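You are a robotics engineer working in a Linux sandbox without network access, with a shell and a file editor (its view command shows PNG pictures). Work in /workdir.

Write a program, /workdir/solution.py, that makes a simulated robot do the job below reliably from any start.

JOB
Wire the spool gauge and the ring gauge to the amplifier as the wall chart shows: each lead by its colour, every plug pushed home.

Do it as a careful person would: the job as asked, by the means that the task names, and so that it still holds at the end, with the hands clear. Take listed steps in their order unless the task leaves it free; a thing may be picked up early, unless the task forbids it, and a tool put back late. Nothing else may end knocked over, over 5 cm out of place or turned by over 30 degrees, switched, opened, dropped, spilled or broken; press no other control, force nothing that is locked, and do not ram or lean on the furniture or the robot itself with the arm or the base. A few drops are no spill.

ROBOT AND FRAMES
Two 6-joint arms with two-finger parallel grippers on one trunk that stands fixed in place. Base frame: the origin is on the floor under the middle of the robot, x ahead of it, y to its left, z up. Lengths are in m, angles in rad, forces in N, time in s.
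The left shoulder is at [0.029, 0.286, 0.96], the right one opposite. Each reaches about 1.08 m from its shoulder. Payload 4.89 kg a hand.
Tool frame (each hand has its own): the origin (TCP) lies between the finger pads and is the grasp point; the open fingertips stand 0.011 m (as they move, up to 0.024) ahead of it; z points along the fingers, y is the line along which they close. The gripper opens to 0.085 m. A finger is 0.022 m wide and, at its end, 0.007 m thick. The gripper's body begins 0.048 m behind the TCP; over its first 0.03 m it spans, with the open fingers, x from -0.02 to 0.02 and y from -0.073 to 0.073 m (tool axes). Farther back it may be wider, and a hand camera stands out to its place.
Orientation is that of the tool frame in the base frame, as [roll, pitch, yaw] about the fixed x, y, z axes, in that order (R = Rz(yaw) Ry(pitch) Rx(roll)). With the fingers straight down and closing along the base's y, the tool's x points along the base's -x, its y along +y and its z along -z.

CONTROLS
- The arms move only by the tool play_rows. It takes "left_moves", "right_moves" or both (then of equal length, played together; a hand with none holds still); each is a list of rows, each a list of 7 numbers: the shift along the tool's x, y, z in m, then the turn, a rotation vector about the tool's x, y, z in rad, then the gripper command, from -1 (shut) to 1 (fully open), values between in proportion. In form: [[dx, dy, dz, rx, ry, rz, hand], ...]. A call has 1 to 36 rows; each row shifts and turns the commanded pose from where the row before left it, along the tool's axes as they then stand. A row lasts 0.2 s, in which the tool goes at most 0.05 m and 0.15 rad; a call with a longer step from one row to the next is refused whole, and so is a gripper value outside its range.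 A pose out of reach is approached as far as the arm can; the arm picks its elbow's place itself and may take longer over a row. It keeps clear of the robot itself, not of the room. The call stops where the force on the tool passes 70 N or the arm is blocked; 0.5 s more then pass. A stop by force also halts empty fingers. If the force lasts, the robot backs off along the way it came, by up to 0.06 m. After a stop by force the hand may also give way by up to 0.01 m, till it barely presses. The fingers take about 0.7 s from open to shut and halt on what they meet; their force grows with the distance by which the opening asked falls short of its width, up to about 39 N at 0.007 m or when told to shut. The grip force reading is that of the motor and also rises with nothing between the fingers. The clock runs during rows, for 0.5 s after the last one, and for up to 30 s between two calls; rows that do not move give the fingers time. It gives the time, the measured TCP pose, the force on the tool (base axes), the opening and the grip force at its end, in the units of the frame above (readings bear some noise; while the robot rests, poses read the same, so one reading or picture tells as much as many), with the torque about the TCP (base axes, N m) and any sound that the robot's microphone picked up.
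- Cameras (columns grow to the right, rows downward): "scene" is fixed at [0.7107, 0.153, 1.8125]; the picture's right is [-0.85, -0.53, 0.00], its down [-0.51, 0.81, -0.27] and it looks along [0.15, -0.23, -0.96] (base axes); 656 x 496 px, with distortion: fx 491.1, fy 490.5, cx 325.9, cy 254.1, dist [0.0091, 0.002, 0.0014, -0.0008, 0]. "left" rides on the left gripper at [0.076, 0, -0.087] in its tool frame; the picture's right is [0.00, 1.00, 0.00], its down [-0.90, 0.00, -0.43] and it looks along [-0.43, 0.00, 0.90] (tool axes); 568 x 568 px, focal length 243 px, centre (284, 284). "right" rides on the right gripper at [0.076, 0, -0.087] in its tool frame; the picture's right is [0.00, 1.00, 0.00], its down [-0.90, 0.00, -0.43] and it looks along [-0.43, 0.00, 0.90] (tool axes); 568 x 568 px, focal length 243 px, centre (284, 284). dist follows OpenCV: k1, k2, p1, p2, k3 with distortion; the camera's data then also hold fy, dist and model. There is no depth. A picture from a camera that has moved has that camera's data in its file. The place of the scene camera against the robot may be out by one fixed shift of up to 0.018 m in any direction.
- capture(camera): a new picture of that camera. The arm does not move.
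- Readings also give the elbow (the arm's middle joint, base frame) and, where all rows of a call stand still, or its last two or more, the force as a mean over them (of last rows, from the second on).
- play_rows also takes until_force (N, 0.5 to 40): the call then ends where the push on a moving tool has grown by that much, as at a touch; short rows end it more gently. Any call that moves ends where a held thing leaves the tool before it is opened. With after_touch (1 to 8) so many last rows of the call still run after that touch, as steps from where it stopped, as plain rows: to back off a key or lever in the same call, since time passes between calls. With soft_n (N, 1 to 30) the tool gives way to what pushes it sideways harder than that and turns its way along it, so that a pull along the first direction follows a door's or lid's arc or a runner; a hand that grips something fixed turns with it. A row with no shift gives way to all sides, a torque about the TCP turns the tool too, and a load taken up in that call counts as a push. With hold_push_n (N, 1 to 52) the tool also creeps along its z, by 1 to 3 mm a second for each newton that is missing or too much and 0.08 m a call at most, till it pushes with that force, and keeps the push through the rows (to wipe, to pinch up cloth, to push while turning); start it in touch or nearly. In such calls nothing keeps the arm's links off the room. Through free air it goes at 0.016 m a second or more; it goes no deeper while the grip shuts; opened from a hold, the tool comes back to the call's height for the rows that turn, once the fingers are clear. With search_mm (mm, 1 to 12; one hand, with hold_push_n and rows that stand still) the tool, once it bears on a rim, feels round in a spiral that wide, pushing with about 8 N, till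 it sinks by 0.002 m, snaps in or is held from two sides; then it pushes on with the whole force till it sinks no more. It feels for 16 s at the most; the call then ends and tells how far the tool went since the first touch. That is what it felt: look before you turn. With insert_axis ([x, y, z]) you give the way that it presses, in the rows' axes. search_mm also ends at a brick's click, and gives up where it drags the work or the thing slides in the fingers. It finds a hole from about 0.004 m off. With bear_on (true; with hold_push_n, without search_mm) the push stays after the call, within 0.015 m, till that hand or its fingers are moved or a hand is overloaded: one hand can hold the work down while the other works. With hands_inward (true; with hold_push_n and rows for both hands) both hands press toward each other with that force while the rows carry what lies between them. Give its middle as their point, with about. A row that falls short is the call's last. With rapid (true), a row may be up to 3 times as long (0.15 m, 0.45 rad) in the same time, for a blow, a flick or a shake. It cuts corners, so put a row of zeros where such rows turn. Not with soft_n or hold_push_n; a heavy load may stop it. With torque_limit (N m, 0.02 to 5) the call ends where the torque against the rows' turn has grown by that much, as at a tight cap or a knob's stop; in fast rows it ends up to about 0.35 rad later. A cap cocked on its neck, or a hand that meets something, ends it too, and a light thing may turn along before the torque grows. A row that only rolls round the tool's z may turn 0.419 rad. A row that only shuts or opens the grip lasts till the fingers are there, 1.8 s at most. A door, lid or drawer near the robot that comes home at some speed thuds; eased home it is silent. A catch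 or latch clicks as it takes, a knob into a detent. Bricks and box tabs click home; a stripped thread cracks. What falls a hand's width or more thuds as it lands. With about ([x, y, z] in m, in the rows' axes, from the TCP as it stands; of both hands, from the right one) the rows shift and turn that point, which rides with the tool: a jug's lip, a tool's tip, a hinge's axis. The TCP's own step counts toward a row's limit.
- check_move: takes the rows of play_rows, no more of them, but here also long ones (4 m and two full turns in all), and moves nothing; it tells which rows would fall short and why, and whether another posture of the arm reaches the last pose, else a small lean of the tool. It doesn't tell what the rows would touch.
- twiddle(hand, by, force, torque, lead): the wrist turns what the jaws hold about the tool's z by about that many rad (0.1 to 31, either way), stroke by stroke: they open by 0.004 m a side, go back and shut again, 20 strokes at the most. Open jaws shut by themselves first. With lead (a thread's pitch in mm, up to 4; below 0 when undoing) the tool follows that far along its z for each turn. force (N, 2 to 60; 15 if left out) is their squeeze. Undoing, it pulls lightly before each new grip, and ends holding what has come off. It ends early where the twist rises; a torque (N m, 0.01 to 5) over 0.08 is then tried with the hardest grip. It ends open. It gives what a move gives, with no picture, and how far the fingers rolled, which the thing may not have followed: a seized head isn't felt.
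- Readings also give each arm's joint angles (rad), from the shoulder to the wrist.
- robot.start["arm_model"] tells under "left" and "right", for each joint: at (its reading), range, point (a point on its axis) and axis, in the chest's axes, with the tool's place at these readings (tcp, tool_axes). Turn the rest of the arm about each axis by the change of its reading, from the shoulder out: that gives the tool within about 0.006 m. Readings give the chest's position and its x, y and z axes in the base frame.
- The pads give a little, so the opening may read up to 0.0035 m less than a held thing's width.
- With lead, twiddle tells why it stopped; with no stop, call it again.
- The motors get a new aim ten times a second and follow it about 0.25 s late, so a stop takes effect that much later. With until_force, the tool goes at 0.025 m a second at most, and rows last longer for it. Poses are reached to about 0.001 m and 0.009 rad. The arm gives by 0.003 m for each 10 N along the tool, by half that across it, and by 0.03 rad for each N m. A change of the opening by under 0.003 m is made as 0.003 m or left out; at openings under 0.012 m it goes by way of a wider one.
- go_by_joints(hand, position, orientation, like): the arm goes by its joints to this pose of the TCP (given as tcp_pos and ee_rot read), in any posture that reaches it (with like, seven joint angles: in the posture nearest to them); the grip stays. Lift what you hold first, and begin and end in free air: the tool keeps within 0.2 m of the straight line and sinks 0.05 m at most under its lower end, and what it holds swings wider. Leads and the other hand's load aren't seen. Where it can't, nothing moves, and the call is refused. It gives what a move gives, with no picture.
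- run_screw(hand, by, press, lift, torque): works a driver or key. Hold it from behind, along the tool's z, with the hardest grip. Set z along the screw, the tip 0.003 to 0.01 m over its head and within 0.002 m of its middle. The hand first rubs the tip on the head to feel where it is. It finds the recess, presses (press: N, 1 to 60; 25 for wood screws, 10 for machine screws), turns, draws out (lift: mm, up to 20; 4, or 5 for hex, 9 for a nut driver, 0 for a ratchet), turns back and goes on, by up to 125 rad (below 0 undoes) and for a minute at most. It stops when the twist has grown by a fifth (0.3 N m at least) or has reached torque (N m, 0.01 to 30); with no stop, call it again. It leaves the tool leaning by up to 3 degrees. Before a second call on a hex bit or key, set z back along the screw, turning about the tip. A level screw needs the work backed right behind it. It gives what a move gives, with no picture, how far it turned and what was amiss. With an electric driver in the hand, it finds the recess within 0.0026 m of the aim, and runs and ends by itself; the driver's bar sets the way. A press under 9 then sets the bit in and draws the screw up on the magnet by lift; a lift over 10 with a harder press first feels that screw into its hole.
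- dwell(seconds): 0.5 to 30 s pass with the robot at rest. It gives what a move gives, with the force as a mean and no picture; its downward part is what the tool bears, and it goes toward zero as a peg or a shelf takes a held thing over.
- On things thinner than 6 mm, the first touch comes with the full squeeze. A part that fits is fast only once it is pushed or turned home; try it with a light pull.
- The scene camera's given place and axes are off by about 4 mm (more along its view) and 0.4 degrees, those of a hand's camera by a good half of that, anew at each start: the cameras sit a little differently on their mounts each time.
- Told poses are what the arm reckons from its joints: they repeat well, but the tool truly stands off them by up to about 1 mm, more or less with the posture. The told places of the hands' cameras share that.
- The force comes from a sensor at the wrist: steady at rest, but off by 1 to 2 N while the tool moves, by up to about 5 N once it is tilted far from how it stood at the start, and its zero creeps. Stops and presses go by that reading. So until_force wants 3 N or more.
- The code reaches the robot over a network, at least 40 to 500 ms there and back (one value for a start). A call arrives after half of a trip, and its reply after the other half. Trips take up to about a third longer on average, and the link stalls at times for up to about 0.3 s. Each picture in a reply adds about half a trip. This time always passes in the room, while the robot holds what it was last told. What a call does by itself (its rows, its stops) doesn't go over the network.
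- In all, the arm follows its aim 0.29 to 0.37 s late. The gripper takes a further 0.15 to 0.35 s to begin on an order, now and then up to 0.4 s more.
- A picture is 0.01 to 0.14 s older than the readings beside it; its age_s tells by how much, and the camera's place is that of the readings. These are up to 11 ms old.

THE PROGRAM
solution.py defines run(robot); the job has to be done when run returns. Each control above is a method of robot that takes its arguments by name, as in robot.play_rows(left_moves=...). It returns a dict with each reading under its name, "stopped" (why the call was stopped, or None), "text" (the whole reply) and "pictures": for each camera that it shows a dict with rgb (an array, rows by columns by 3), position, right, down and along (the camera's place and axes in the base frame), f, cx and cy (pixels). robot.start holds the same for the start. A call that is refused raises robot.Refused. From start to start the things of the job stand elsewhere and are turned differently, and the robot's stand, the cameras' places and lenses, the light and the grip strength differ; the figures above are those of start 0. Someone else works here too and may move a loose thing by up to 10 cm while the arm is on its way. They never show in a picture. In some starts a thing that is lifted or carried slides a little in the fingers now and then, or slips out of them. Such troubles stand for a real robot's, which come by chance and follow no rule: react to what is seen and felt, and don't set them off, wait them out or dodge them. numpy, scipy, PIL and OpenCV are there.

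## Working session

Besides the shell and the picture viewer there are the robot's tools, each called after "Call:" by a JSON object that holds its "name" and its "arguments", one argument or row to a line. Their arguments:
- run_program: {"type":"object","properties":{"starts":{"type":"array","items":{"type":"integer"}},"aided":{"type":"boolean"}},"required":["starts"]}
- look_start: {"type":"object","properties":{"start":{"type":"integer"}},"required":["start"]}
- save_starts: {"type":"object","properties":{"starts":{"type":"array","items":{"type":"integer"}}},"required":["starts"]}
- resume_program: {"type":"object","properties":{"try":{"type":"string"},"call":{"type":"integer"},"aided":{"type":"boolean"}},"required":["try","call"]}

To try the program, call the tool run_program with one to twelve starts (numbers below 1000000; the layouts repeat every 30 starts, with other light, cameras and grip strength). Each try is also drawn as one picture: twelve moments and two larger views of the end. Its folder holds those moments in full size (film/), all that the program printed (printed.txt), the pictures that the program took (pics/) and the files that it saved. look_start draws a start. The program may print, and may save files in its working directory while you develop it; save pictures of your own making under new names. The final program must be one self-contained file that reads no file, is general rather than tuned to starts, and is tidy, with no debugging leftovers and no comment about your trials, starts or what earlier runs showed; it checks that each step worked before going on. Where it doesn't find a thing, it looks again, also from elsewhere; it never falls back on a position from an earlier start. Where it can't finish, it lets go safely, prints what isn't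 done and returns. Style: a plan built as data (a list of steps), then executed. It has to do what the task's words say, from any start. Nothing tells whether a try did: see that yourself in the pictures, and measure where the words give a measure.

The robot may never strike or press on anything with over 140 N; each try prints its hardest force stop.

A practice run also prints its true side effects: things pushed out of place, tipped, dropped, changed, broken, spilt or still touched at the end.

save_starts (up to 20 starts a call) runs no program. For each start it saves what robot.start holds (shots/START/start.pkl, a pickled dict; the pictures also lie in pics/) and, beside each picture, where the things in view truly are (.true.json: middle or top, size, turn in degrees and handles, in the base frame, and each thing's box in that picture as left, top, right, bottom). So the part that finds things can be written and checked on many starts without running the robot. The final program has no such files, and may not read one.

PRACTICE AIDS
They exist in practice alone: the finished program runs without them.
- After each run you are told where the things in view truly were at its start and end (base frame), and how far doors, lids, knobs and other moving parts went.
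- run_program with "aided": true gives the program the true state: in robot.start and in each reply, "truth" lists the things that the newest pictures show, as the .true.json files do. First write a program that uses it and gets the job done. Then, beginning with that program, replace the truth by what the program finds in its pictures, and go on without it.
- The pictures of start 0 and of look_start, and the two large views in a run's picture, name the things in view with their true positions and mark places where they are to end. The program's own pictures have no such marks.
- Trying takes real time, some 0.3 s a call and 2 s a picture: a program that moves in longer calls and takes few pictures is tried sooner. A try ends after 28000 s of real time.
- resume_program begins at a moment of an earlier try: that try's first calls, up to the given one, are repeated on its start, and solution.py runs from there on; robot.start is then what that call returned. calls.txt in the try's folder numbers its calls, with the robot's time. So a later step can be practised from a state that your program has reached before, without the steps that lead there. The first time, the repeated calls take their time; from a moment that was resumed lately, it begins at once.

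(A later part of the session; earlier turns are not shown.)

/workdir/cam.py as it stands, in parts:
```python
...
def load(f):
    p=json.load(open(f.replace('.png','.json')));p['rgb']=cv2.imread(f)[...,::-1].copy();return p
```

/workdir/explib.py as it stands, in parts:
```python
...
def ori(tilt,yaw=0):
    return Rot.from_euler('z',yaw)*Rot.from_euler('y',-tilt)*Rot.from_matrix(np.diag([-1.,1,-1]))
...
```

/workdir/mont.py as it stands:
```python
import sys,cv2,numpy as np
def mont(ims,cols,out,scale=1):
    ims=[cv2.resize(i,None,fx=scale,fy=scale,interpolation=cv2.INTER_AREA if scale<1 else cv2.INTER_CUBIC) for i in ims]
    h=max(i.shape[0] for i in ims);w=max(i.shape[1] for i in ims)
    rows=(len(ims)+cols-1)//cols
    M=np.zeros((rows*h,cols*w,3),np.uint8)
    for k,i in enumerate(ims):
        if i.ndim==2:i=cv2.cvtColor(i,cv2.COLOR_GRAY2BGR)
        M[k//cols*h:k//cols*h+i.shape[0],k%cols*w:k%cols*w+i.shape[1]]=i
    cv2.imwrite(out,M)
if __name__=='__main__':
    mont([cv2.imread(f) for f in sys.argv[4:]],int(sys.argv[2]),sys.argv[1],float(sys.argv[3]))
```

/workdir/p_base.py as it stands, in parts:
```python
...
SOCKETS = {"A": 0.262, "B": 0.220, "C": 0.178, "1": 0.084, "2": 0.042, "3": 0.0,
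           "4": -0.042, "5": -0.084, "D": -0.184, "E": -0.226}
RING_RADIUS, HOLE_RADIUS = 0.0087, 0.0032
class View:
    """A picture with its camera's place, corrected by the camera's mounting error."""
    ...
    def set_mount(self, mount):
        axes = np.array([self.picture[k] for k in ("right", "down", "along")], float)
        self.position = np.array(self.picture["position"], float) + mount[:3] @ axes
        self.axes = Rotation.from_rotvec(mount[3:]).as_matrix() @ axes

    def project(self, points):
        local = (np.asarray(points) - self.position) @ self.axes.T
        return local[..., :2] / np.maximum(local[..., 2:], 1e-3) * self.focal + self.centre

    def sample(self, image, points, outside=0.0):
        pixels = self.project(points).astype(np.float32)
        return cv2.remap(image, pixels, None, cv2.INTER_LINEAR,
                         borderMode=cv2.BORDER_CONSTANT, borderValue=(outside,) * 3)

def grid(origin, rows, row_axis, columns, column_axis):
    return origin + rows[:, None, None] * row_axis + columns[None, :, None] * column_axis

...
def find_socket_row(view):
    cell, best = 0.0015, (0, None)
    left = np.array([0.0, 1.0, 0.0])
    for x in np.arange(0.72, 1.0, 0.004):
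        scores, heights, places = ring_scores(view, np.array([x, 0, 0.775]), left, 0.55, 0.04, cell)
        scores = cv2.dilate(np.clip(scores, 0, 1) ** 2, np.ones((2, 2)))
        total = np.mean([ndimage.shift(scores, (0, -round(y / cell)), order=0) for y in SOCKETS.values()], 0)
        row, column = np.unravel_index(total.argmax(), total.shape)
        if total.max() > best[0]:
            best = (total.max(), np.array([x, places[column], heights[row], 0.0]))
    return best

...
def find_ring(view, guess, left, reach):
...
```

```bash
cd /workdir; sed -i 's/"D": -0.184, "E": -0.226/"D": -0.183, "E": -0.227/; s/np.array(\[x, places\[column\], heights\[row\], 0.0\])/np.array([x, places[column], 0.775 + heights[row], 0.0])/' p_base.py
cat > p_aided.py <<'E'
import pickle
np.set_printoptions(precision=4,suppress=True,linewidth=200)
TILT=np.radians(15)
def hand_rotation(yaw, tilt=TILT):
    return Rotation.from_euler("ZY", [yaw, np.pi - tilt]) * Rotation.from_euler("z", 0)
def heading(yaw): return np.array([np.cos(yaw),np.sin(yaw),0])
LOG=[]
class Arm:
    def __init__(s, robot, side):
        s.robot,s.side=robot,side; s.reading=robot.start; s.grip=1.0; s.mount=np.zeros(6)
        s.aim_position,s.aim_rotation=s.position,s.rotation
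    @property
    def position(s): return np.array(s.reading[s.side+'_tcp_pos'])
    @property
    def rotation(s): return Rotation.from_euler('xyz',s.reading[s.side+'_ee_rot'])
    @property
    def force(s): return np.array(s.reading[s.side+'_contact_force'])
    @property
    def opening(s): return s.reading[s.side+'_opening']
    def move(s,position,rotation=None,opening=None,step=0.035,rest=0,free=True,**options):
        rotation=s.aim_rotation if rotation is None else rotation
        if opening is not None: s.grip=opening/0.0425-1
        shift=np.asarray(position)-s.aim_position; turn=(s.aim_rotation.inv()*rotation).as_rotvec()
        n=int(max(1,np.ceil(np.linalg.norm(shift)/step),np.ceil(np.linalg.norm(turn)/0.12)))
        rows=[[*(s.aim_rotation*Rotation.from_rotvec(turn*i/n)).inv().apply(shift/n),*(turn/n),s.grip] for i in range(n)]+[[0]*6+[s.grip]]*rest
        s.reading=s.robot.play_rows(**{s.side+'_moves':np.array(rows).tolist()},**options)
        if s.reading['stopped']:
            part=np.clip((s.position-s.aim_position)@shift/max(shift@shift,1e-12),0,1)
            s.aim_position=s.aim_position+part*shift; s.aim_rotation=s.aim_rotation*Rotation.from_rotvec(turn*part)
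        else:
            s.aim_position,s.aim_rotation=np.array(position,float),rotation
        err=s.position-s.aim_position; rerr=(s.aim_rotation.inv()*s.rotation).as_rotvec()
        extra=[l for l in s.reading['text'].split('\n') if not l.startswith(('left','right','chest','t:','stopped'))]
        print('  ',s.side,s.reading['t'],s.position,'err',(err*1000).round(1),(rerr*1000).round(0),'F',s.force,s.opening,(s.reading['stopped'] or '')[:60],extra)
        if free:
            s.aim_position=s.aim_position+0.3*err; s.aim_rotation=s.aim_rotation*Rotation.from_rotvec(0.3*rerr)
        return s.reading
    def look(s,tag):
        r=s.robot.capture(camera=s.side); p=r['pictures'][s.side]
        s.truth=r.get('truth')
        LOG.append(dict(tag=tag,side=s.side,pic=p,truth=s.truth,mount=s.mount.copy(),tcp=s.position,rot=s.rotation.as_matrix(),opening=s.opening))
        return View(p,s.mount)
def calibrate(arm,row,sign):
    views=[];O=[]
    L=np.array([0,1.,0])
    for dx,dy,dz,tilt,yaw in [(-0.07,0.13,0.09,0,0),(-0.06,0.05,0.06,15,40),(-0.06,0.13,0.06,15,-40),(-0.06,0.13,0.06,45,0),(-0.05,0.2,0.04,20,0),(-0.05,0.05,0.04,20,0)]:
        arm.move(row[:3]+[dx,dy*sign,dz],hand_rotation(np.radians(yaw*sign),np.radians(tilt)),rest=1)
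        v=arm.look('cal');views.append(v)
        for k,y in enumerate(SOCKETS.values()):
            px,sc=find_ring(v,row[:3]+y*L,L,0.01)
            if sc>0.85:O.append((v,k,px))
    P0=np.array([row[:3]+y*L for y in SOCKETS.values()])
    def res(x):
        for v in views: v.set_mount(x[4:10])
        P=x[:3]+np.array(list(SOCKETS.values()))[:,None]*heading(x[3]+np.pi/2)
        return np.r_[np.concatenate([(v.project(P[k])-px)/0.3 for v,k,px in O]),x[4:10]/([.003]*3+[.005]*3)]
    r=least_squares(res,np.r_[row,np.zeros(6)],x_scale=1e-3,loss='soft_l1')
    arm.mount=r.x[4:];arm.row=r.x[:4]
    print('cal',arm.side,len(O),r.x,r.fun.std())
def run(robot):
    try: run2(robot)
    finally: pickle.dump(LOG,open('log.pkl','wb'))
def run2(robot):
    arms={s:Arm(robot,s) for s in('left','right')}
    sg={'left':1,'right':-1}
    park=lambda a:a.move([0.6,0.33*sg[a.side],1.0],hand_rotation(0,0),0.085)
    park(arms['right'])
    a=arms['left'];a.move([0.68,0.08,0.92],hand_rotation(0,np.radians(35)),rest=1)
    sc,row=find_socket_row(a.look('survey'));print(sc,row)
    for s,a in arms.items():
        calibrate(a,row,sg[s]); a.move(a.position+[-0.03,0,0.08]);park(a)
    off=np.array([-0.004,0,0.0200])
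    plan=[('blue','C',1,'left'),('blue','1',1,'left'),('red','A',1,'left'),('red','2',1,'left'),('yellow','B',1,'left'),('yellow','3',1,'left'),('green','D',-1,'right'),('green','5',1,'right'),('white','E',-1,'right'),('white','4',1,'right')]
    for k,(col,sock,which,s) in enumerate(plan):
        a=arms[s]; row=a.row; print('=====',col,sock)
        a.move(row[:3]+[-0.094,0.14*sg[s],0.13],hand_rotation(0,0),0.085,rest=1);a.look('over')
        P=[t for t in a.truth if t['name']==col+' plug' and t['centre'][2]<0.76]
        print(P)
        if not P: continue
        t=max(P,key=lambda t:t['centre'][1]*which)
        yaw=np.radians(t['yaw']-90);R=hand_rotation(yaw);c=np.array(t['centre']);c[2]=row[2]-0.026
        p=c-R.apply(off)
        a.move(p+[0,0,0.06],R,0.024,rest=1);a.look('pre '+col)
        a.move(p,step=0.015,until_force=5)
        a.move(p,opening=0); a.look('grasped '+col)
        a.move(p+[0,0,0.055],step=0.02)
        if abs(a.opening-0.0124)>0.001:
            print('BAD GRASP');a.move(p);a.move(p,opening=0.03);a.move(p+[0,0,0.08]);continue
        R=hand_rotation(row[3]);f=heading(row[3]);S=row[:3]+SOCKETS[sock]*heading(row[3]+np.pi/2)
        q=S-0.023*f-R.apply(off)
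        a.move(q-0.025*f+[0,0,0.03],R,step=0.02)
        a.move(q-0.009*f,step=0.015,rest=1);a.look('held '+col)
        print([t for t in a.truth if t['name']==col+' plug'])
        a.move(q-0.003*f)
        r=a.move(q+0.022*f,step=0.002,free=False,until_force=30)
        print('depth',(a.position-q)@f)
        a.look('in '+col)
        print([t for t in a.truth if t['name']==col+' plug'])
        a.move(a.position,free=False)
        a.move(a.aim_position,opening=0.026,free=False)
        a.move(a.position+[-0.005,0,0.04],rest=1);a.look('after '+col)
        a.move(a.position+[-0.02,0,0.05])
        if k==5 or k==9:
            a.move(row[:3]+[-0.094,0.14*sg[s],0.13],hand_rotation(0,0),0.085,rest=1);a.look('over');park(a)
    robot.capture(camera='scene')
E
cat p_base.py p_aided.py > solution.py; python3 -c "
from solution import *
print(hand_rotation(0,0).as_matrix().round(3),hand_rotation(0.1).as_matrix().round(3))
import explib; print(explib.ori(TILT,0.1).as_matrix().round(3))"
```

```text
[[-1.  0.  0.]
 [ 0.  1.  0.]
 [-0.  0. -1.]] [[-0.961 -0.1    0.258]
 [-0.096  0.995  0.026]
 [-0.259 -0.    -0.966]]
[[-0.961 -0.1    0.258]
 [-0.096  0.995  0.026]
 [-0.259 -0.    -0.966]]
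```

Call:
{"name": "run_program", "arguments": {
  "starts": [0,3,17,23],
  "aided": true
}}

```text
start 0: the program ran to its end; ended at 295 s after 220 calls; force stops 3, the hardest at 92 N; side effects: none; picture: runs/008_start0/film.png
truly, at the start (base frame, m): yellow lead middle [0.664, 0.261, 0.743]; yellow plug middle [0.775, 0.254, 0.746], turned 74.0 degrees; yellow plug middle [0.762, 0.208, 0.746], turned 74.0 degrees; red lead middle [0.644, 0.103, 0.743]; red plug middle [0.751, 0.135, 0.746], turned 94.0 degrees; red plug middle [0.755, 0.087, 0.746], turned 94.0 degrees; blue lead middle [0.694, 0.015, 0.743]; blue plug middle [0.806, 0.022, 0.746], turned 81.0 degrees; blue plug middle [0.799, -0.025, 0.746], turned 81.0 degrees; white lead middle [0.628, -0.123, 0.743]; white plug middle [0.739, -0.111, 0.746], turned 84.0 degrees; white plug middle [0.734, -0.158, 0.746], turned 84.0 degrees; green lead middle [0.643, -0.283, 0.743]; green plug middle [0.744, -0.235, 0.746], turned 103.0 degrees; green plug middle [0.755, -0.282, 0.746], turned 103.0 degrees; brass end stop middle [0.72, -0.375, 0.758], turned -90.0 degrees
truly, at the end (base frame, m): yellow lead middle [0.749, 0.067, 0.768]; yellow plug middle [0.837, 0.175, 0.772], turned 91.0 degrees; yellow plug middle [0.791, -0.015, 0.75], turned -18.0 degrees; red lead middle [0.76, 0.082, 0.787]; red plug middle [0.836, 0.216, 0.772], turned 94.0 degrees; red plug middle [0.836, -0.002, 0.772], turned 88.0 degrees; blue lead middle [0.784, 0.041, 0.78]; blue plug middle [0.836, 0.132, 0.772], turned 92.0 degrees; blue plug middle [0.836, 0.038, 0.772], turned 92.0 degrees; white lead middle [0.736, -0.18, 0.755]; white plug middle [0.837, -0.087, 0.772], turned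 90.0 degrees; white plug middle [0.837, -0.272, 0.772], turned 90.0 degrees; green lead middle [0.752, -0.283, 0.748]; green plug middle [0.825, -0.204, 0.746], turned 132.0 degrees; green plug middle [0.836, -0.229, 0.773], turned 93.0 degrees; brass end stop middle [0.72, -0.375, 0.758], turned -90.0 degrees
0.0236 stopped in row 4 (right hand): the force on the tool changed ['stops so far: 3, the hardest at 92 N']
   right 275.0 [ 0.7397 -0.1197  0.7664] err [0.6 0.1 2. ] [-1.  1. -2.] F [-0.4 -1.   4.6] 0.0124  ['stops so far: 3, the hardest at 92 N']
   right 276.6 [ 0.7389 -0.1202  0.8185] err [-0.2 -0.4 -0.9] [ 1.  1. -0.] F [-0.4 -0.1 -0.8] 0.0124  ['stops so far: 3, the hardest at 92 N']
   right 279.0 [ 0.7927 -0.0873  0.8197] err [-0.2 -0.5 -0.7] [-2. -0. -0.] F [ 0.2 -0.9 -0.8] 0.0124  ['stops so far: 3, the hardest at 92 N']
   right 280.6 [ 0.8084 -0.0868  0.7903] err [-0.5 -0.  -0.1] [-1. -0. -0.] F [ 0.  -0.5 -0.2] 0.0124  ['stops so far: 3, the hardest at 92 N']
[{'name': 'white plug', 'centre': [0.818, -0.087, 0.77], 'size': [0.012, 0.012, 0.046], 'yaw': 90.0, 'tilt': 90, 'foot_top_z': [0.764, 0.776]}, {'name': 'white plug', 'centre': [0.837, -0.272, 0.772], 'size': [0.012, 0.012, 0.046], 'yaw': 90.0, 'tilt': 91, 'foot_top_z': [0.765, 0.778]}]
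   right 281.8 [ 0.8151 -0.0871  0.7898] err [ 0.2 -0.3 -0.6] [-1.  2. -0.] F [-0.2 -1.3 -0.2] 0.0124  ['stops so far: 3, the hardest at 92 N']
   right 285.0 [ 0.8281 -0.0866  0.7918] err [-0.   0.2  1.5] [ 7. 12.  1.] F [-4.8 -2.8  1.6] 0.0124 stopped in row 13 (right hand): the force on the tool change ['heard: snap', 'stops so far: 3, the hardest at 92 N']
depth 0.010174636394487116
[{'name': 'white plug', 'centre': [0.837, -0.087, 0.772], 'size': [0.012, 0.012, 0.046], 'yaw': 90.0, 'tilt': 91, 'foot_top_z': [0.765, 0.778]}, {'name': 'white plug', 'centre': [0.837, -0.272, 0.772], 'size': [0.012, 0.012, 0.046], 'yaw': 90.0, 'tilt': 91, 'foot_top_z': [0.765, 0.778]}]
   right 286.2 [ 0.828  -0.0867  0.7916] err [-0.1 -0.1 -0.2] [2. 6. 2.] F [-4.2 -2.8  0. ] 0.0124  ['stops so far: 3, the hardest at 92 N']
   right 287.6 [ 0.8287 -0.0865  0.7919] err [0.6 0.1 0.1] [-4. -3.  2.] F [-0.2 -0.4 -0.6] 0.0264  ['stops so far: 3, the hardest at 92 N']
   right 289.1 [ 0.8239 -0.0864  0.8313] err [ 0.2  0.1 -0.6] [-4. -3.  2.] F [ 0.1  0.  -1.1] 0.0264  ['stops so far: 3, the hardest at 92 N']
   right 290.6 [ 0.8046 -0.086   0.8809] err [ 0.7  0.4 -0.4] [1. 2. 1.] F [ 0.2 -0.9 -0.5] 0.026  ['stops so far: 3, the hardest at 92 N']
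   right 292.4 [ 0.7568 -0.1847  0.9022] err [0.8 0.  0.1] [ 4.  2. -1.] F [ 0.1 -0.9  0.2] 0.0852  ['stops so far: 3, the hardest at 92 N']
   right 294.8 [ 0.6    -0.3296  0.9995] err [ 0.   0.4 -0.5] [-0. -2.  1.] F [ 0.4 -0.8 -0.5] 0.0852  ['stops so far: 3, the hardest at 92 N']

start 3: the program ran to its end; ended at 272 s after 209 calls; force stops 0; side effects: none; picture: runs/008_start3/film.png
truly, at the start (base frame, m): yellow lead middle [0.636, 0.311, 0.744]; yellow plug middle [0.728, 0.374, 0.746], turned 109.0 degrees; yellow plug middle [0.747, 0.329, 0.747], turned 111.0 degrees; red lead middle [0.668, 0.287, 0.743]; red plug middle [0.78, 0.279, 0.746], turned 73.0 degrees; red plug middle [0.766, 0.232, 0.746], turned 77.0 degrees; blue lead middle [0.682, 0.152, 0.743]; blue plug middle [0.788, 0.19, 0.746], turned 98.0 degrees; blue plug middle [0.794, 0.143, 0.746], turned 98.0 degrees; white lead middle [0.638, -0.028, 0.743]; white plug middle [0.738, 0.022, 0.746], turned 104.0 degrees; white plug middle [0.749, -0.017, 0.747], turned 107.0 degrees; green lead middle [0.657, -0.062, 0.744]; green plug middle [0.767, -0.099, 0.746], turned 60.0 degrees; green plug middle [0.733, -0.139, 0.746], turned 61.0 degrees; brass end stop middle [0.72, -0.225, 0.758], turned -90.0 degrees
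truly, at the end (base frame, m): yellow lead middle [0.725, 0.088, 0.748]; yellow plug middle [0.778, 0.186, 0.75], turned -31.0 degrees; yellow plug middle [0.795, 0.16, 0.747], turned -44.0 degrees; red lead middle [0.737, 0.257, 0.751]; red plug middle [0.833, 0.367, 0.772], turned 91.0 degrees; red plug middle [0.831, 0.147, 0.77], turned 89.0 degrees; blue lead middle [0.819, 0.326, 0.771]; blue plug middle [0.836, 0.284, 0.772], turned 88.0 degrees; blue plug middle [0.829, 0.206, 0.746], turned 7.0 degrees; white lead middle [0.651, -0.022, 0.743]; white plug middle [0.742, 0.029, 0.746], turned 107.0 degrees; white plug middle [0.76, 0.011, 0.747], turned 114.0 degrees; green lead middle [0.748, -0.005, 0.758]; green plug middle [0.828, 0.052, 0.749], turned -163.0 degrees; green plug middle [0.836, -0.077, 0.772], turned 87.0 degrees; brass end stop middle [0.72, -0.225, 0.758], turned -90.0 degrees
]
===== white E
   right 244.5 [ 0.7561 -0.0347  0.9024] err [0.5 0.4 0.3] [1. 2. 2.] F [ 0.3 -0.2 -0.5] 0.0852  []
[{'name': 'white plug', 'centre': [0.738, 0.023, 0.746], 'size': [0.012, 0.012, 0.046], 'yaw': 101.0, 'tilt': 90, 'foot_top_z': [0.74, 0.752]}, {'name': 'white plug', 'centre': [0.766, 0.017, 0.747], 'size': [0.012, 0.012, 0.046], 'yaw': 107.0, 'tilt': 89, 'foot_top_z': [0.74, 0.753]}]
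   right 246.5 [0.7571 0.014  0.8242] err [-0.3 -0.4 -0.2] [ 5. -2. -5.] F [ 0.6 -0.5  0.4] 0.024  []
   right 249.6 [0.7576 0.0142 0.7783] err [ 0.3 -0.1  0. ] [ 3. -2. -3.] F [ 0.2 -0.3  1.7] 0.024 stopped in row 4 (right hand): the force on the tool changed []
   right 251.4 [0.759  0.0165 0.7787] err [ 1.6  2.1 14.3] [ -7. -11.   4.] F [-0.4  1.5 25.7] 0.0032  []
   right 253.0 [0.7571 0.0135 0.8152] err [-0.3 -0.9 -4.2] [ 4.  3. -3.] F [ 0.8  0.  -0.5] 0.0032  []
BAD GRASP
   right 254.1 [0.7573 0.0136 0.7781] err [-0.1 -0.8 13.7] [ 1. -6. -1.] F [-4.4 -5.1 31.6] 0.0032  []
   right 255.8 [0.7583 0.0147 0.7654] err [0.9 0.3 1. ] [-1. -4.  0.] F [-0.6 -0.6 17.9] 0.0343  []
   right 257.1 [0.7569 0.014  0.8351] err [-0.5 -0.4 -0. ] [-2.  6.  0.] F [ 0.8 -0.3 -0.1] 0.0288 stopped in row 3 (right hand): the held thing left the tool; []
===== white 4
   right 258.8 [ 0.7549 -0.0357  0.9019] err [-0.7 -0.6 -0.2] [-3.  2.  4.] F [ 0.6  0.2 -0.4] 0.0852  []
[{'name': 'white plug', 'centre': [0.74, 0.025, 0.746], 'size': [0.012, 0.012, 0.046], 'yaw': 100.0, 'tilt': 90, 'foot_top_z': [0.74, 0.752]}, {'name': 'white plug', 'centre': [0.757, 0.008, 0.747], 'size': [0.012, 0.012, 0.046], 'yaw': 108.0, 'tilt': 87, 'foot_top_z': [0.739, 0.754]}]
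   right 261.2 [0.7308 0.0232 0.8245] err [-0.3 -0.2  0.1] [1. 6. 3.] F [ 0.7 -0.8  0.3] 0.0244  []
   right 264.4 [0.731  0.0235 0.7778] err [-0.1  0.1 -0. ] [ 4. -2.  1.] F [0.9 0.1 2.7] 0.0244 stopped in row 5 (right hand): the force on the tool changed []
   right 266.0 [0.7314 0.0244 0.7775] err [ 0.3  1.  13.1] [-1. -6. -3.] F [-3.7  0.2 25.9] 0.0032  []
   right 267.6 [0.7311 0.0224 0.8143] err [ 0.  -1.  -5.1] [ 1.  5. -0.] F [ 1.  -0.5 -0.3] 0.0032  []
BAD GRASP
   right 268.7 [0.7303 0.0231 0.7773] err [-0.8 -0.3 12.9] [-3. -3. -0.] F [-7.8 -6.2 30.7] 0.0029  []
   right 270.3 [0.7318 0.0231 0.7718] err [ 0.7 -0.3  7.4] [-1. -3. -0.] F [-4.8 -4.7 27.9] 0.034  []
   right 271.5 [0.7304 0.0235 0.8335] err [-0.7  0.1 -0. ] [-4.  5. -0.] F [1.3 0.  0. ] 0.0281 stopped in row 3 (right hand): the held thing left the tool; []

start 17: the program ran to its end; ended at 320 s after 212 calls; force stops 0; side effects: none; picture: runs/008_start17/film.png
truly, at the start (base frame, m): yellow lead middle [0.69, 0.356, 0.743]; yellow plug middle [0.799, 0.334, 0.746], turned 66.0 degrees; yellow plug middle [0.78, 0.29, 0.746], turned 66.0 degrees; red lead middle [0.75, 0.246, 0.743]; red plug middle [0.854, 0.294, 0.746], turned 90.0 degrees; red plug middle [0.854, 0.246, 0.746], turned 90.0 degrees; blue lead middle [0.708, 0.077, 0.744]; blue plug middle [0.815, 0.125, 0.746], turned 105.0 degrees; blue plug middle [0.813, 0.082, 0.747], turned 106.0 degrees; white lead middle [0.723, 0.047, 0.743]; white plug middle [0.833, 0.037, 0.746], turned 72.0 degrees; white plug middle [0.819, -0.009, 0.746], turned 72.0 degrees; green lead middle [0.725, -0.059, 0.743]; green plug middle [0.835, -0.076, 0.746], turned 69.0 degrees; green plug middle [0.818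, -0.121, 0.746], turned 69.0 degrees; vee block middle [0.73, -0.28, 0.758], turned -90.0 degrees
truly, at the end (base frame, m): yellow lead middle [0.789, 0.216, 0.759]; yellow plug middle [0.887, 0.325, 0.772], turned 90.0 degrees; yellow plug middle [0.884, 0.105, 0.772], turned 90.0 degrees; red lead middle [0.749, 0.247, 0.743]; red plug middle [0.853, 0.296, 0.746], turned 89.0 degrees; red plug middle [0.854, 0.246, 0.746], turned 90.0 degrees; blue lead middle [0.777, 0.232, 0.753]; blue plug middle [0.885, 0.283, 0.772], turned 91.0 degrees; blue plug middle [0.882, 0.189, 0.77], turned 90.0 degrees; white lead middle [0.782, -0.016, 0.751]; white plug middle [0.887, 0.063, 0.772], turned 90.0 degrees; white plug middle [0.88, -0.113, 0.765], turned 66.0 degrees; green lead middle [0.792, -0.037, 0.748]; green plug middle [0.881, 0.02, 0.768], turned 94.0 degrees; green plug middle [0.905, -0.033, 0.747], turned 88.0 degrees; test shaft middle [0.715, -0.405, 0.765], turned 180.0 degrees
8] err [-0.1  0.3 -0.7] [-0.  1. -3.] F [ 0.5  0.  -0.7] 0.0263  []
===== white 4
   right 288.8 [ 0.8063 -0.0351  0.9021] err [ 0.1  0.2 -0.1] [-2. -2.  2.] F [-0.2 -0.6  0. ] 0.0851  []
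[{'name': 'white plug', 'centre': [0.843, 0.039, 0.746], 'size': [0.012, 0.012, 0.046], 'yaw': 112.0, 'tilt': 90, 'foot_top_z': [0.74, 0.752]}]
   right 291.2 [0.8351 0.0357 0.8247] err [0.5 0.1 0.2] [-1. -0.  2.] F [ 0.2 -0.3  0.2] 0.0244  []
   right 295.1 [0.8356 0.0361 0.769 ] err [ 1.   0.5 -0. ] [ 0. -0.  2.] F [1.4 0.1 2.7] 0.0244 stopped in row 5 (right hand): the force on the tool changed []
   right 296.9 [0.8345 0.0355 0.7663] err [-0.1 -0.1  1.8] [-1. -0.  1.] F [-1.9 -1.6  5.5] 0.0123  []
   right 298.9 [0.8348 0.0355 0.8183] err [ 0.2 -0.1 -1.2] [ 0. -0.  1.] F [ 0.5 -0.4 -0.7] 0.0123  []
   right 300.6 [0.8434 0.0623 0.8195] err [ 0.2 -0.4 -1. ] [ 3. -1. -6.] F [ 0.1 -0.7 -0.4] 0.0123  []
   right 302.4 [0.859  0.0623 0.7904] err [-0.2 -0.4 -0.1] [ 2. -1. -4.] F [ 0.  -0.4  0.1] 0.0123  []
[{'name': 'white plug', 'centre': [0.868, 0.063, 0.77], 'size': [0.012, 0.012, 0.046], 'yaw': 90.0, 'tilt': 90, 'foot_top_z': [0.764, 0.776]}, {'name': 'white plug', 'centre': [0.88, -0.114, 0.765], 'size': [0.012, 0.012, 0.046], 'yaw': 69.0, 'tilt': 104, 'foot_top_z': [0.753, 0.777]}]
   right 303.9 [0.8652 0.0627 0.7903] err [ 0.   0.  -0.2] [ 1. -1. -3.] F [-0.2 -0.3 -0.4] 0.0123  []
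   right 307.4 [0.8789 0.0626 0.7921] err [-0.  -0.1  1.6] [-1. 10.  2.] F [-1.5 -0.8  2. ] 0.0123 stopped in row 13 (right hand): the force on the tool change ['heard: snap']
depth 0.010734083754780964
[{'name': 'white plug', 'centre': [0.887, 0.063, 0.772], 'size': [0.012, 0.012, 0.046], 'yaw': 90.0, 'tilt': 91, 'foot_top_z': [0.765, 0.778]}, {'name': 'white plug', 'centre': [0.88, -0.113, 0.765], 'size': [0.012, 0.012, 0.046], 'yaw': 66.0, 'tilt': 104, 'foot_top_z': [0.753, 0.777]}]
   right 308.9 [0.8788 0.0625 0.792 ] err [-0.1 -0.1 -0.1] [-6.  6.  3.] F [-2.1  1.5 -0.1] 0.0123  []
   right 310.5 [0.8792 0.0621 0.7922] err [ 0.3 -0.5  0.1] [1. 1. 2.] F [-0.3  0.  -0.4] 0.0263  []
   right 312.0 [0.8747 0.062  0.8321] err [ 0.5 -0.1 -0.1] [1. 1. 2.] F [ 0.4 -0.5 -0.8] 0.0263  []
   right 313.7 [0.855  0.0618 0.8818] err [ 0.3 -0.2 -0.3] [ 1. -2.  1.] F [ 1.  -0.2 -0.8] 0.0263  []
   right 315.7 [ 0.8063 -0.0358  0.9022] err [ 0.1 -0.5 -0. ] [-6. -1. -2.] F [0.1 0.2 0.2] 0.0851  []
   right 319.2 [ 0.5987 -0.3302  0.9997] err [-1.3 -0.2 -0.3] [-7. -3. -2.] F [ 0.   0.3 -0.1] 0.0851  []

start 23: the program ran to its end; ended at 315 s after 228 calls; force stops 0; side effects: none; picture: runs/008_start23/film.png
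truly, at the start (base frame, m): yellow lead middle [0.577, 0.169, 0.742]; yellow plug middle [0.683, 0.135, 0.746], turned 60.0 degrees; yellow plug middle [0.659, 0.094, 0.746], turned 60.0 degrees; red lead middle [0.656, 0.014, 0.745]; red plug middle [0.748, 0.075, 0.746], turned 108.0 degrees; red plug middle [0.768, 0.032, 0.746], turned 109.0 degrees; blue lead middle [0.649, -0.029, 0.743]; blue plug middle [0.764, -0.045, 0.746], turned 73.0 degrees; blue plug middle [0.74, -0.086, 0.746], turned 71.0 degrees; white lead middle [0.677, -0.231, 0.744]; white plug middle [0.775, -0.179, 0.746], turned 106.0 degrees; white plug middle [0.789, -0.225, 0.746], turned 106.0 degrees; green lead middle [0.69, -0.285, 0.744]; green plug middle [0.799, -0.32, 0.746], turned 60.0 degrees; green plug middle [0.771, -0.36, 0.746], turned 60.0 degrees; brass end stop middle [0.72, -0.425, 0.758], turned -90.0 degrees
truly, at the end (base frame, m): yellow lead middle [0.74, 0.02, 0.761]; yellow plug middle [0.834, 0.125, 0.771], turned 90.0 degrees; yellow plug middle [0.837, -0.095, 0.772], turned 90.0 degrees; red lead middle [0.714, -0.036, 0.765]; red plug middle [0.837, -0.053, 0.772], turned 90.0 degrees; red plug middle [0.786, 0.035, 0.746], turned 107.0 degrees; blue lead middle [0.795, 0.093, 0.762]; blue plug middle [0.836, 0.084, 0.772], turned 88.0 degrees; blue plug middle [0.837, -0.011, 0.772], turned 89.0 degrees; white lead middle [0.727, -0.227, 0.746]; white plug middle [0.827, -0.136, 0.746], turned 116.0 degrees; white plug middle [0.83, -0.315, 0.766], turned 72.0 degrees; green lead middle [0.748, -0.234, 0.746]; green plug middle [0.831, -0.181, 0.765], turned 95.0 degrees; green plug middle [0.835, -0.204, 0.746], turned 74.0 degrees; brass end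 stop middle [0.72, -0.425, 0.758], turned -90.0 degrees
r [-0.7 -0.2 -0.7] [ 2. -3.  0.] F [1.1 0.7 1.3] 0.0265  []
===== white 4
   right 287.9 [ 0.7547 -0.2352  0.9017] err [-0.5  0.6  0.3] [ 2.  2. -2.] F [ 0.9 -0.5  0.2] 0.0853  []
[{'name': 'white plug', 'centre': [0.776, -0.178, 0.746], 'size': [0.012, 0.012, 0.046], 'yaw': 100.0, 'tilt': 90, 'foot_top_z': [0.74, 0.752]}]
   right 289.9 [ 0.7671 -0.1801  0.8244] err [ 0.  -0.5  0.7] [-5. -0.  3.] F [ 0.4 -0.3  1.6] 0.0235  []
   right 293.6 [ 0.7674 -0.1791  0.7695] err [0.3 0.5 0. ] [-1. -0.  2.] F [0.6 0.4 3.6] 0.0235 stopped in row 5 (right hand): the force on the tool changed []
   right 295.2 [ 0.7676 -0.1804  0.768 ] err [ 0.5 -0.8  4.3] [ 5. -7.  3.] F [ 0.4 -2.6  9.7] 0.0124  []
   right 297.0 [ 0.7669 -0.1794  0.8172] err [-0.2  0.2 -1.5] [-4.  4.  1.] F [1.2 0.7 0.9] 0.0124  []
   right 298.4 [ 0.792  -0.1375  0.8185] err [-0.3  0.5 -1.2] [-1. -5.  1.] F [0.5 0.1 0.6] 0.0124  []
   right 300.1 [ 0.8074 -0.1383  0.7894] err [-0.9 -0.4 -0.3] [ 1. -1. -0.] F [1.1 1.2 2.3] 0.0124  []
[{'name': 'white plug', 'centre': [0.817, -0.138, 0.768], 'size': [0.012, 0.012, 0.046], 'yaw': 90.0, 'tilt': 90, 'foot_top_z': [0.761, 0.774]}, {'name': 'white plug', 'centre': [0.829, -0.316, 0.767], 'size': [0.012, 0.012, 0.046], 'yaw': 74.0, 'tilt': 101, 'foot_top_z': [0.756, 0.777]}]
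   right 301.4 [ 0.8142 -0.1383  0.7895] err [-0.1 -0.4 -0.2] [-1. -0. -0.] F [0.  1.7 1.1] 0.0124  []
   right 303.9 [ 0.8183 -0.1375  0.7887] err [-0.   0.5 -1. ] [-1. 19.  1.] F [-2.7  0.7  1.4] 0.0124 stopped in row 9 (right hand): the force on the tool changed []
depth 0.0009968250598989023
[{'name': 'white plug', 'centre': [0.827, -0.138, 0.767], 'size': [0.012, 0.012, 0.046], 'yaw': 90.0, 'tilt': 89, 'foot_top_z': [0.76, 0.774]}, {'name': 'white plug', 'centre': [0.829, -0.316, 0.767], 'size': [0.012, 0.012, 0.046], 'yaw': 74.0, 'tilt': 101, 'foot_top_z': [0.756, 0.777]}]
   right 305.2 [ 0.818  -0.1375  0.7883] err [-0.3  0.  -0.4] [-0.  8.  2.] F [-5.5 -1.1  3.3] 0.0124  []
   right 307.1 [ 0.818  -0.1375  0.7883] err [-0.3  0.  -0.4] [-0.  8.  2.] F [0.2 0.3 2.3] 0.0265  []
   right 308.5 [ 0.814 -0.137  0.828] err [ 1.   0.5 -0.3] [-0.  4.  3.] F [0.7 1.7 0.9] 0.0265  []
   right 310.0 [ 0.7946 -0.1367  0.8776] err [ 0.6  0.3 -0.4] [-0.  3.  2.] F [1.2 0.4 1.4] 0.0265  []
   right 311.9 [ 0.7558 -0.2363  0.9007] err [ 0.6 -0.5 -0.7] [-0.  0. -2.] F [0.8 0.  0.4] 0.0853  []
   right 314.2 [ 0.6007 -0.33    0.9998] err [ 0.7  0.  -0.2] [-2. -2. -2.] F [0.5 0.1 0.1] 0.0853  []
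```

```bash
cd /workdir; ls runs/008_start0; cat > seq.py <<'E'
import sys,pickle,numpy as np,cv2
from p_base import *
from mont import mont
def top(e,cx,cy,cell=0.0009,h=0.36,w=0.5):
    v=View(e['pic'],e['mount'])
    P=grid(np.array([cx,cy,0.746]),np.arange(0,h,cell),np.array([-1.,0,0]),np.arange(-w/2,w/2,cell),np.array([0,-1.,0]))
    return v.sample(v.rgb,P)[...,::-1].clip(0,255).astype(np.uint8)
if __name__=='__main__':
    L=pickle.load(open(sys.argv[1]+'/log.pkl','rb'))
    ims=[top(e,e['tcp'][0]+0.14,e['tcp'][1]) for e in L if e['tag']=='over']
    mont(ims,4,sys.argv[2],0.9)
E
python3 seq.py runs/008_start0 tmp/a.png;python3 seq.py runs/008_start3 tmp/b.png; grep -n -B3 -A1 "hardest" runs/008_start0/printed.txt | cut -c1-220| awk '/passed|stops so far: 1, the|====/' | head -8; grep -n "=====\|BAD\|^depth\|^cal" runs/008_start0/printed.txt
```

```text
calls.txt
film
film.png
log.pkl
pics
printed.txt
solution.py
119:   left 185.3 [ 0.7991 -0.0029  0.8067] err [  9.2   0.7 -13.9] [-26.  16.  73.] F [ 0.1 23.5 -2.6] 0.0124 stopped in row 13 (left hand): the force on the tool passed  ['stops so far: 1, the hardest at 70 N']
120:   left 186.9 [ 0.8062 -0.0118  0.7936] err [  6.2   9.7 -11.8] [-70.  25.  18.] F [-8.8 22.1  8.9] 0.0132 stopped in row 5 (left hand): the force on the tool passed i ['stops so far: 2, the hardest at 90 N']
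122:   left 188.2 [ 0.8074 -0.0114  0.793 ] err [ 5.6  7.2 -8.9] [-87.  37.  -9.] F [-10.8  19.9   8.6] 0.0128 stopped in row 1 (left hand): the force on the tool passed i ['stops so far: 3, the hardest at 92 N']
132-===== green D
150-===== green 5
161-===== white E
179-===== white 4
10:cal left 38 [ 0.8506 -0.0456  0.7725 -0.0024 -0.001  -0.0005 -0.0024  0.0005  0.      0.0004] 0.8230353278963342
19:cal right 33 [ 0.85   -0.0447  0.7721  0.0002 -0.0024  0.001  -0.0024 -0.0026  0.0029 -0.0006] 0.6864625346524451
22:===== blue C
34:depth 0.008674253061918621
40:===== blue 1
52:depth 0.008699071740029887
58:===== red A
70:depth 0.008672823104226849
76:===== red 2
88:depth 0.009898351338868672
94:===== yellow B
106:depth 0.008773537798278356
112:===== yellow 3
124:depth -0.010685599745857711
132:===== green D
144:depth 0.010445360353308657
150:===== green 5
157:BAD GRASP
161:===== white E
173:depth 0.009936285414843296
179:===== white 4
191:depth 0.010174636394487116
```

View /workdir/tmp/a.png

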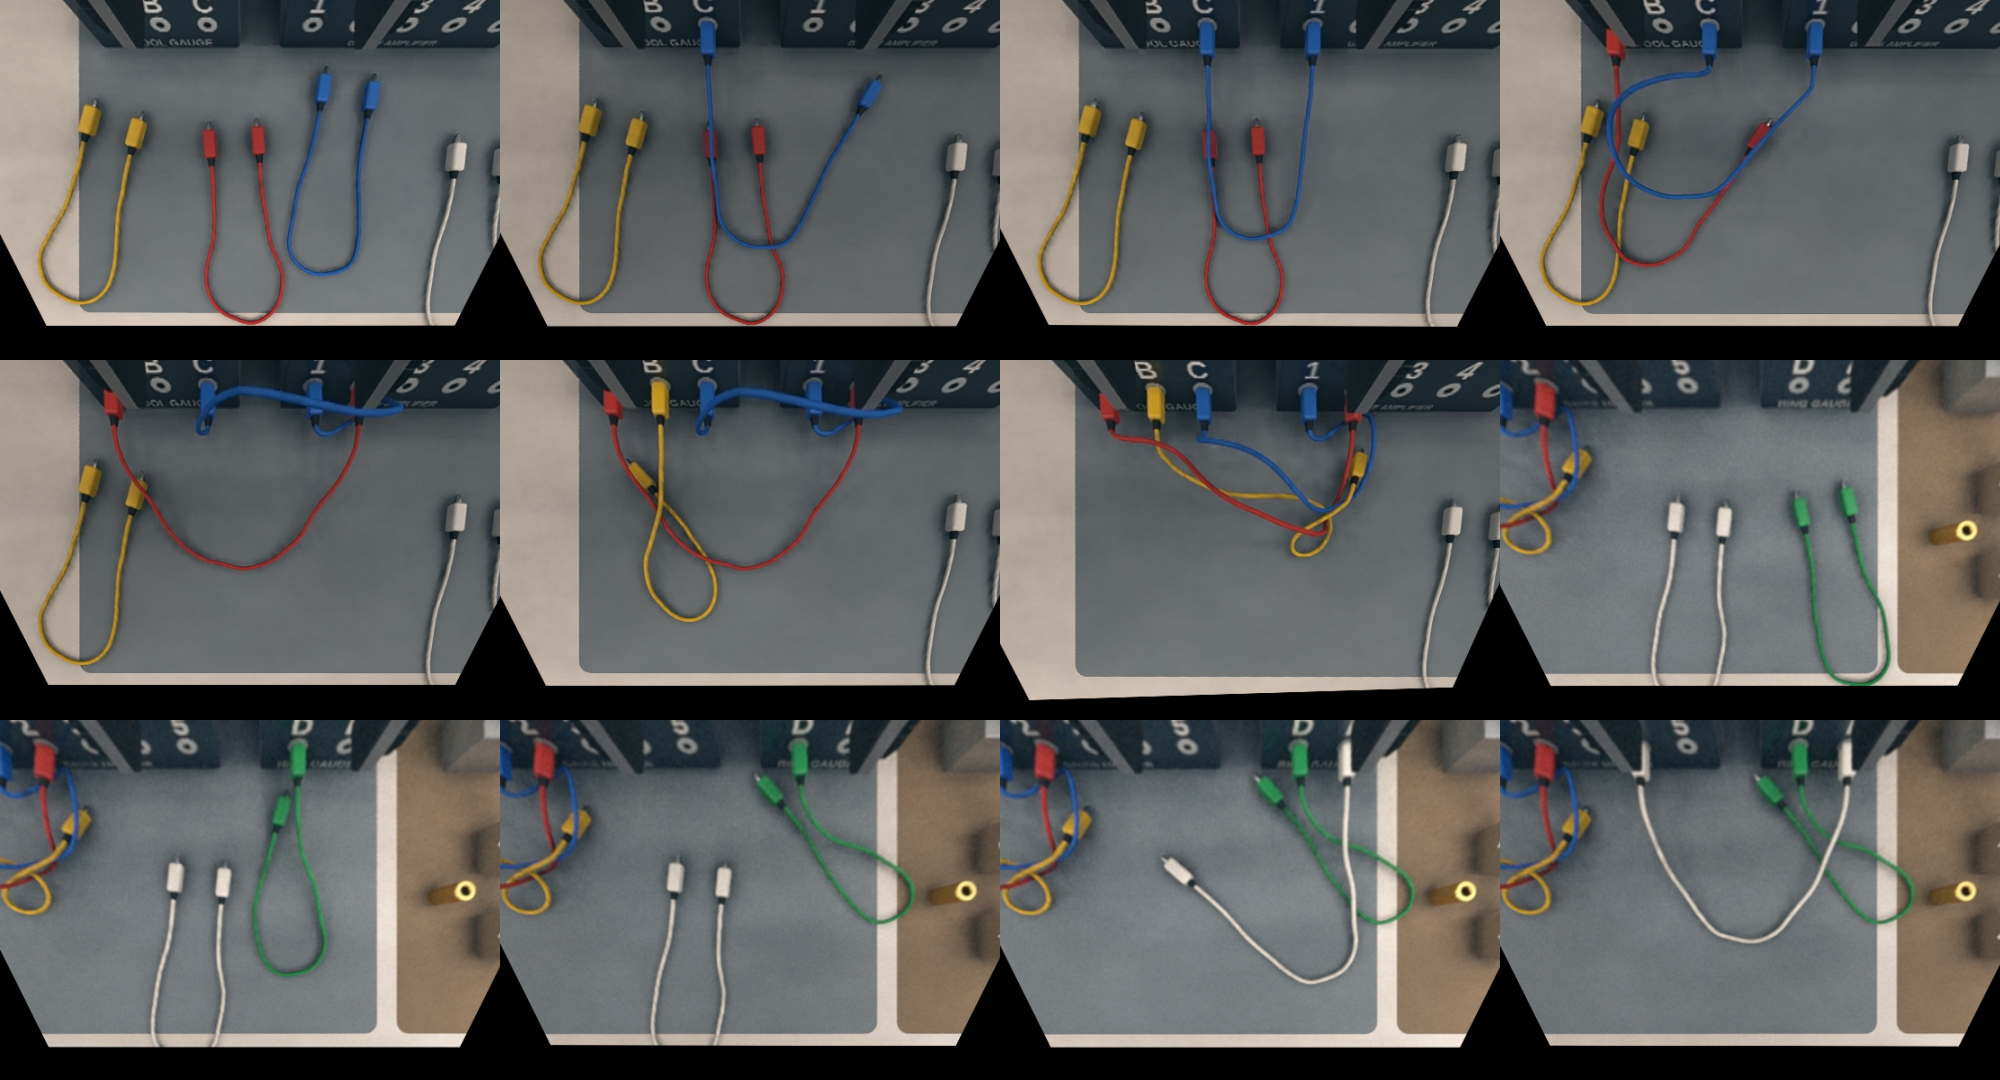

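View /workdir/tmp/b.png

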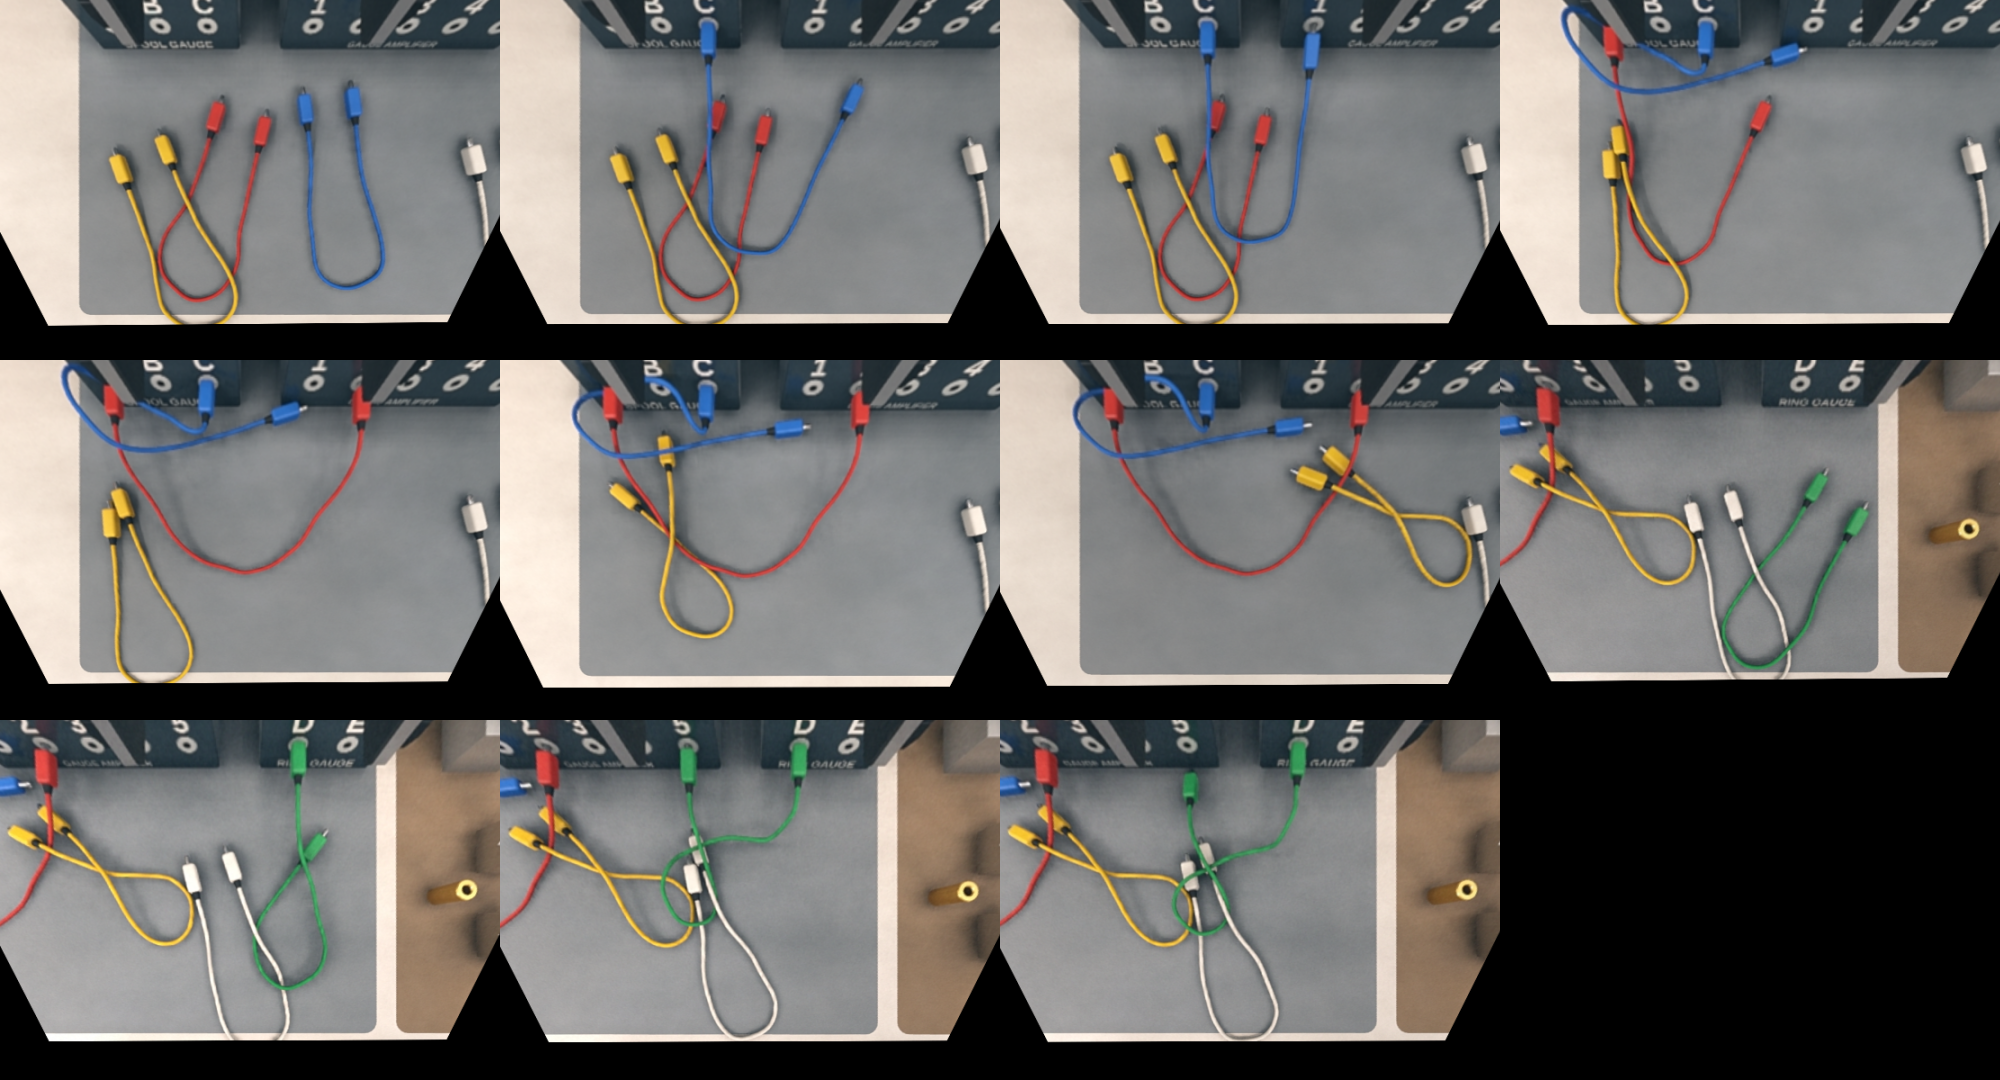

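```bash
cd /workdir; python3 - <<'E'
s=open('p_aided.py').read()
s=s[:s.index('def run2')]+'''def run2(robot):
    arms={s:Arm(robot,s) for s in('left','right')}
    sg={'left':1,'right':-1}
    park=lambda a:a.move([0.6,0.33*sg[a.side],1.0],hand_rotation(0,0),0.085)
    park(arms['right'])
    a=arms['left'];a.move([0.68,0.08,0.92],hand_rotation(0,np.radians(35)),rest=1)
    sc,row=find_socket_row(a.look('survey'));print(sc,row);LOG[-1]['row']=row
    for s,ys in (('left',(0.28,0.16,0.04)),('right',(-0.07,-0.19))):
        a=arms[s]
        for y in ys:
            a.move(row[:3]+[-0.115,y,0.115],hand_rotation(0,0),0.085,rest=1);a.look('over')
        park(a)
'''
s=s.replace("print('  ',s.side","0 and print('  ',s.side")
open('solution.py','w').write(open('p_base.py').read()+s)
E
```

```text
(no output)
```

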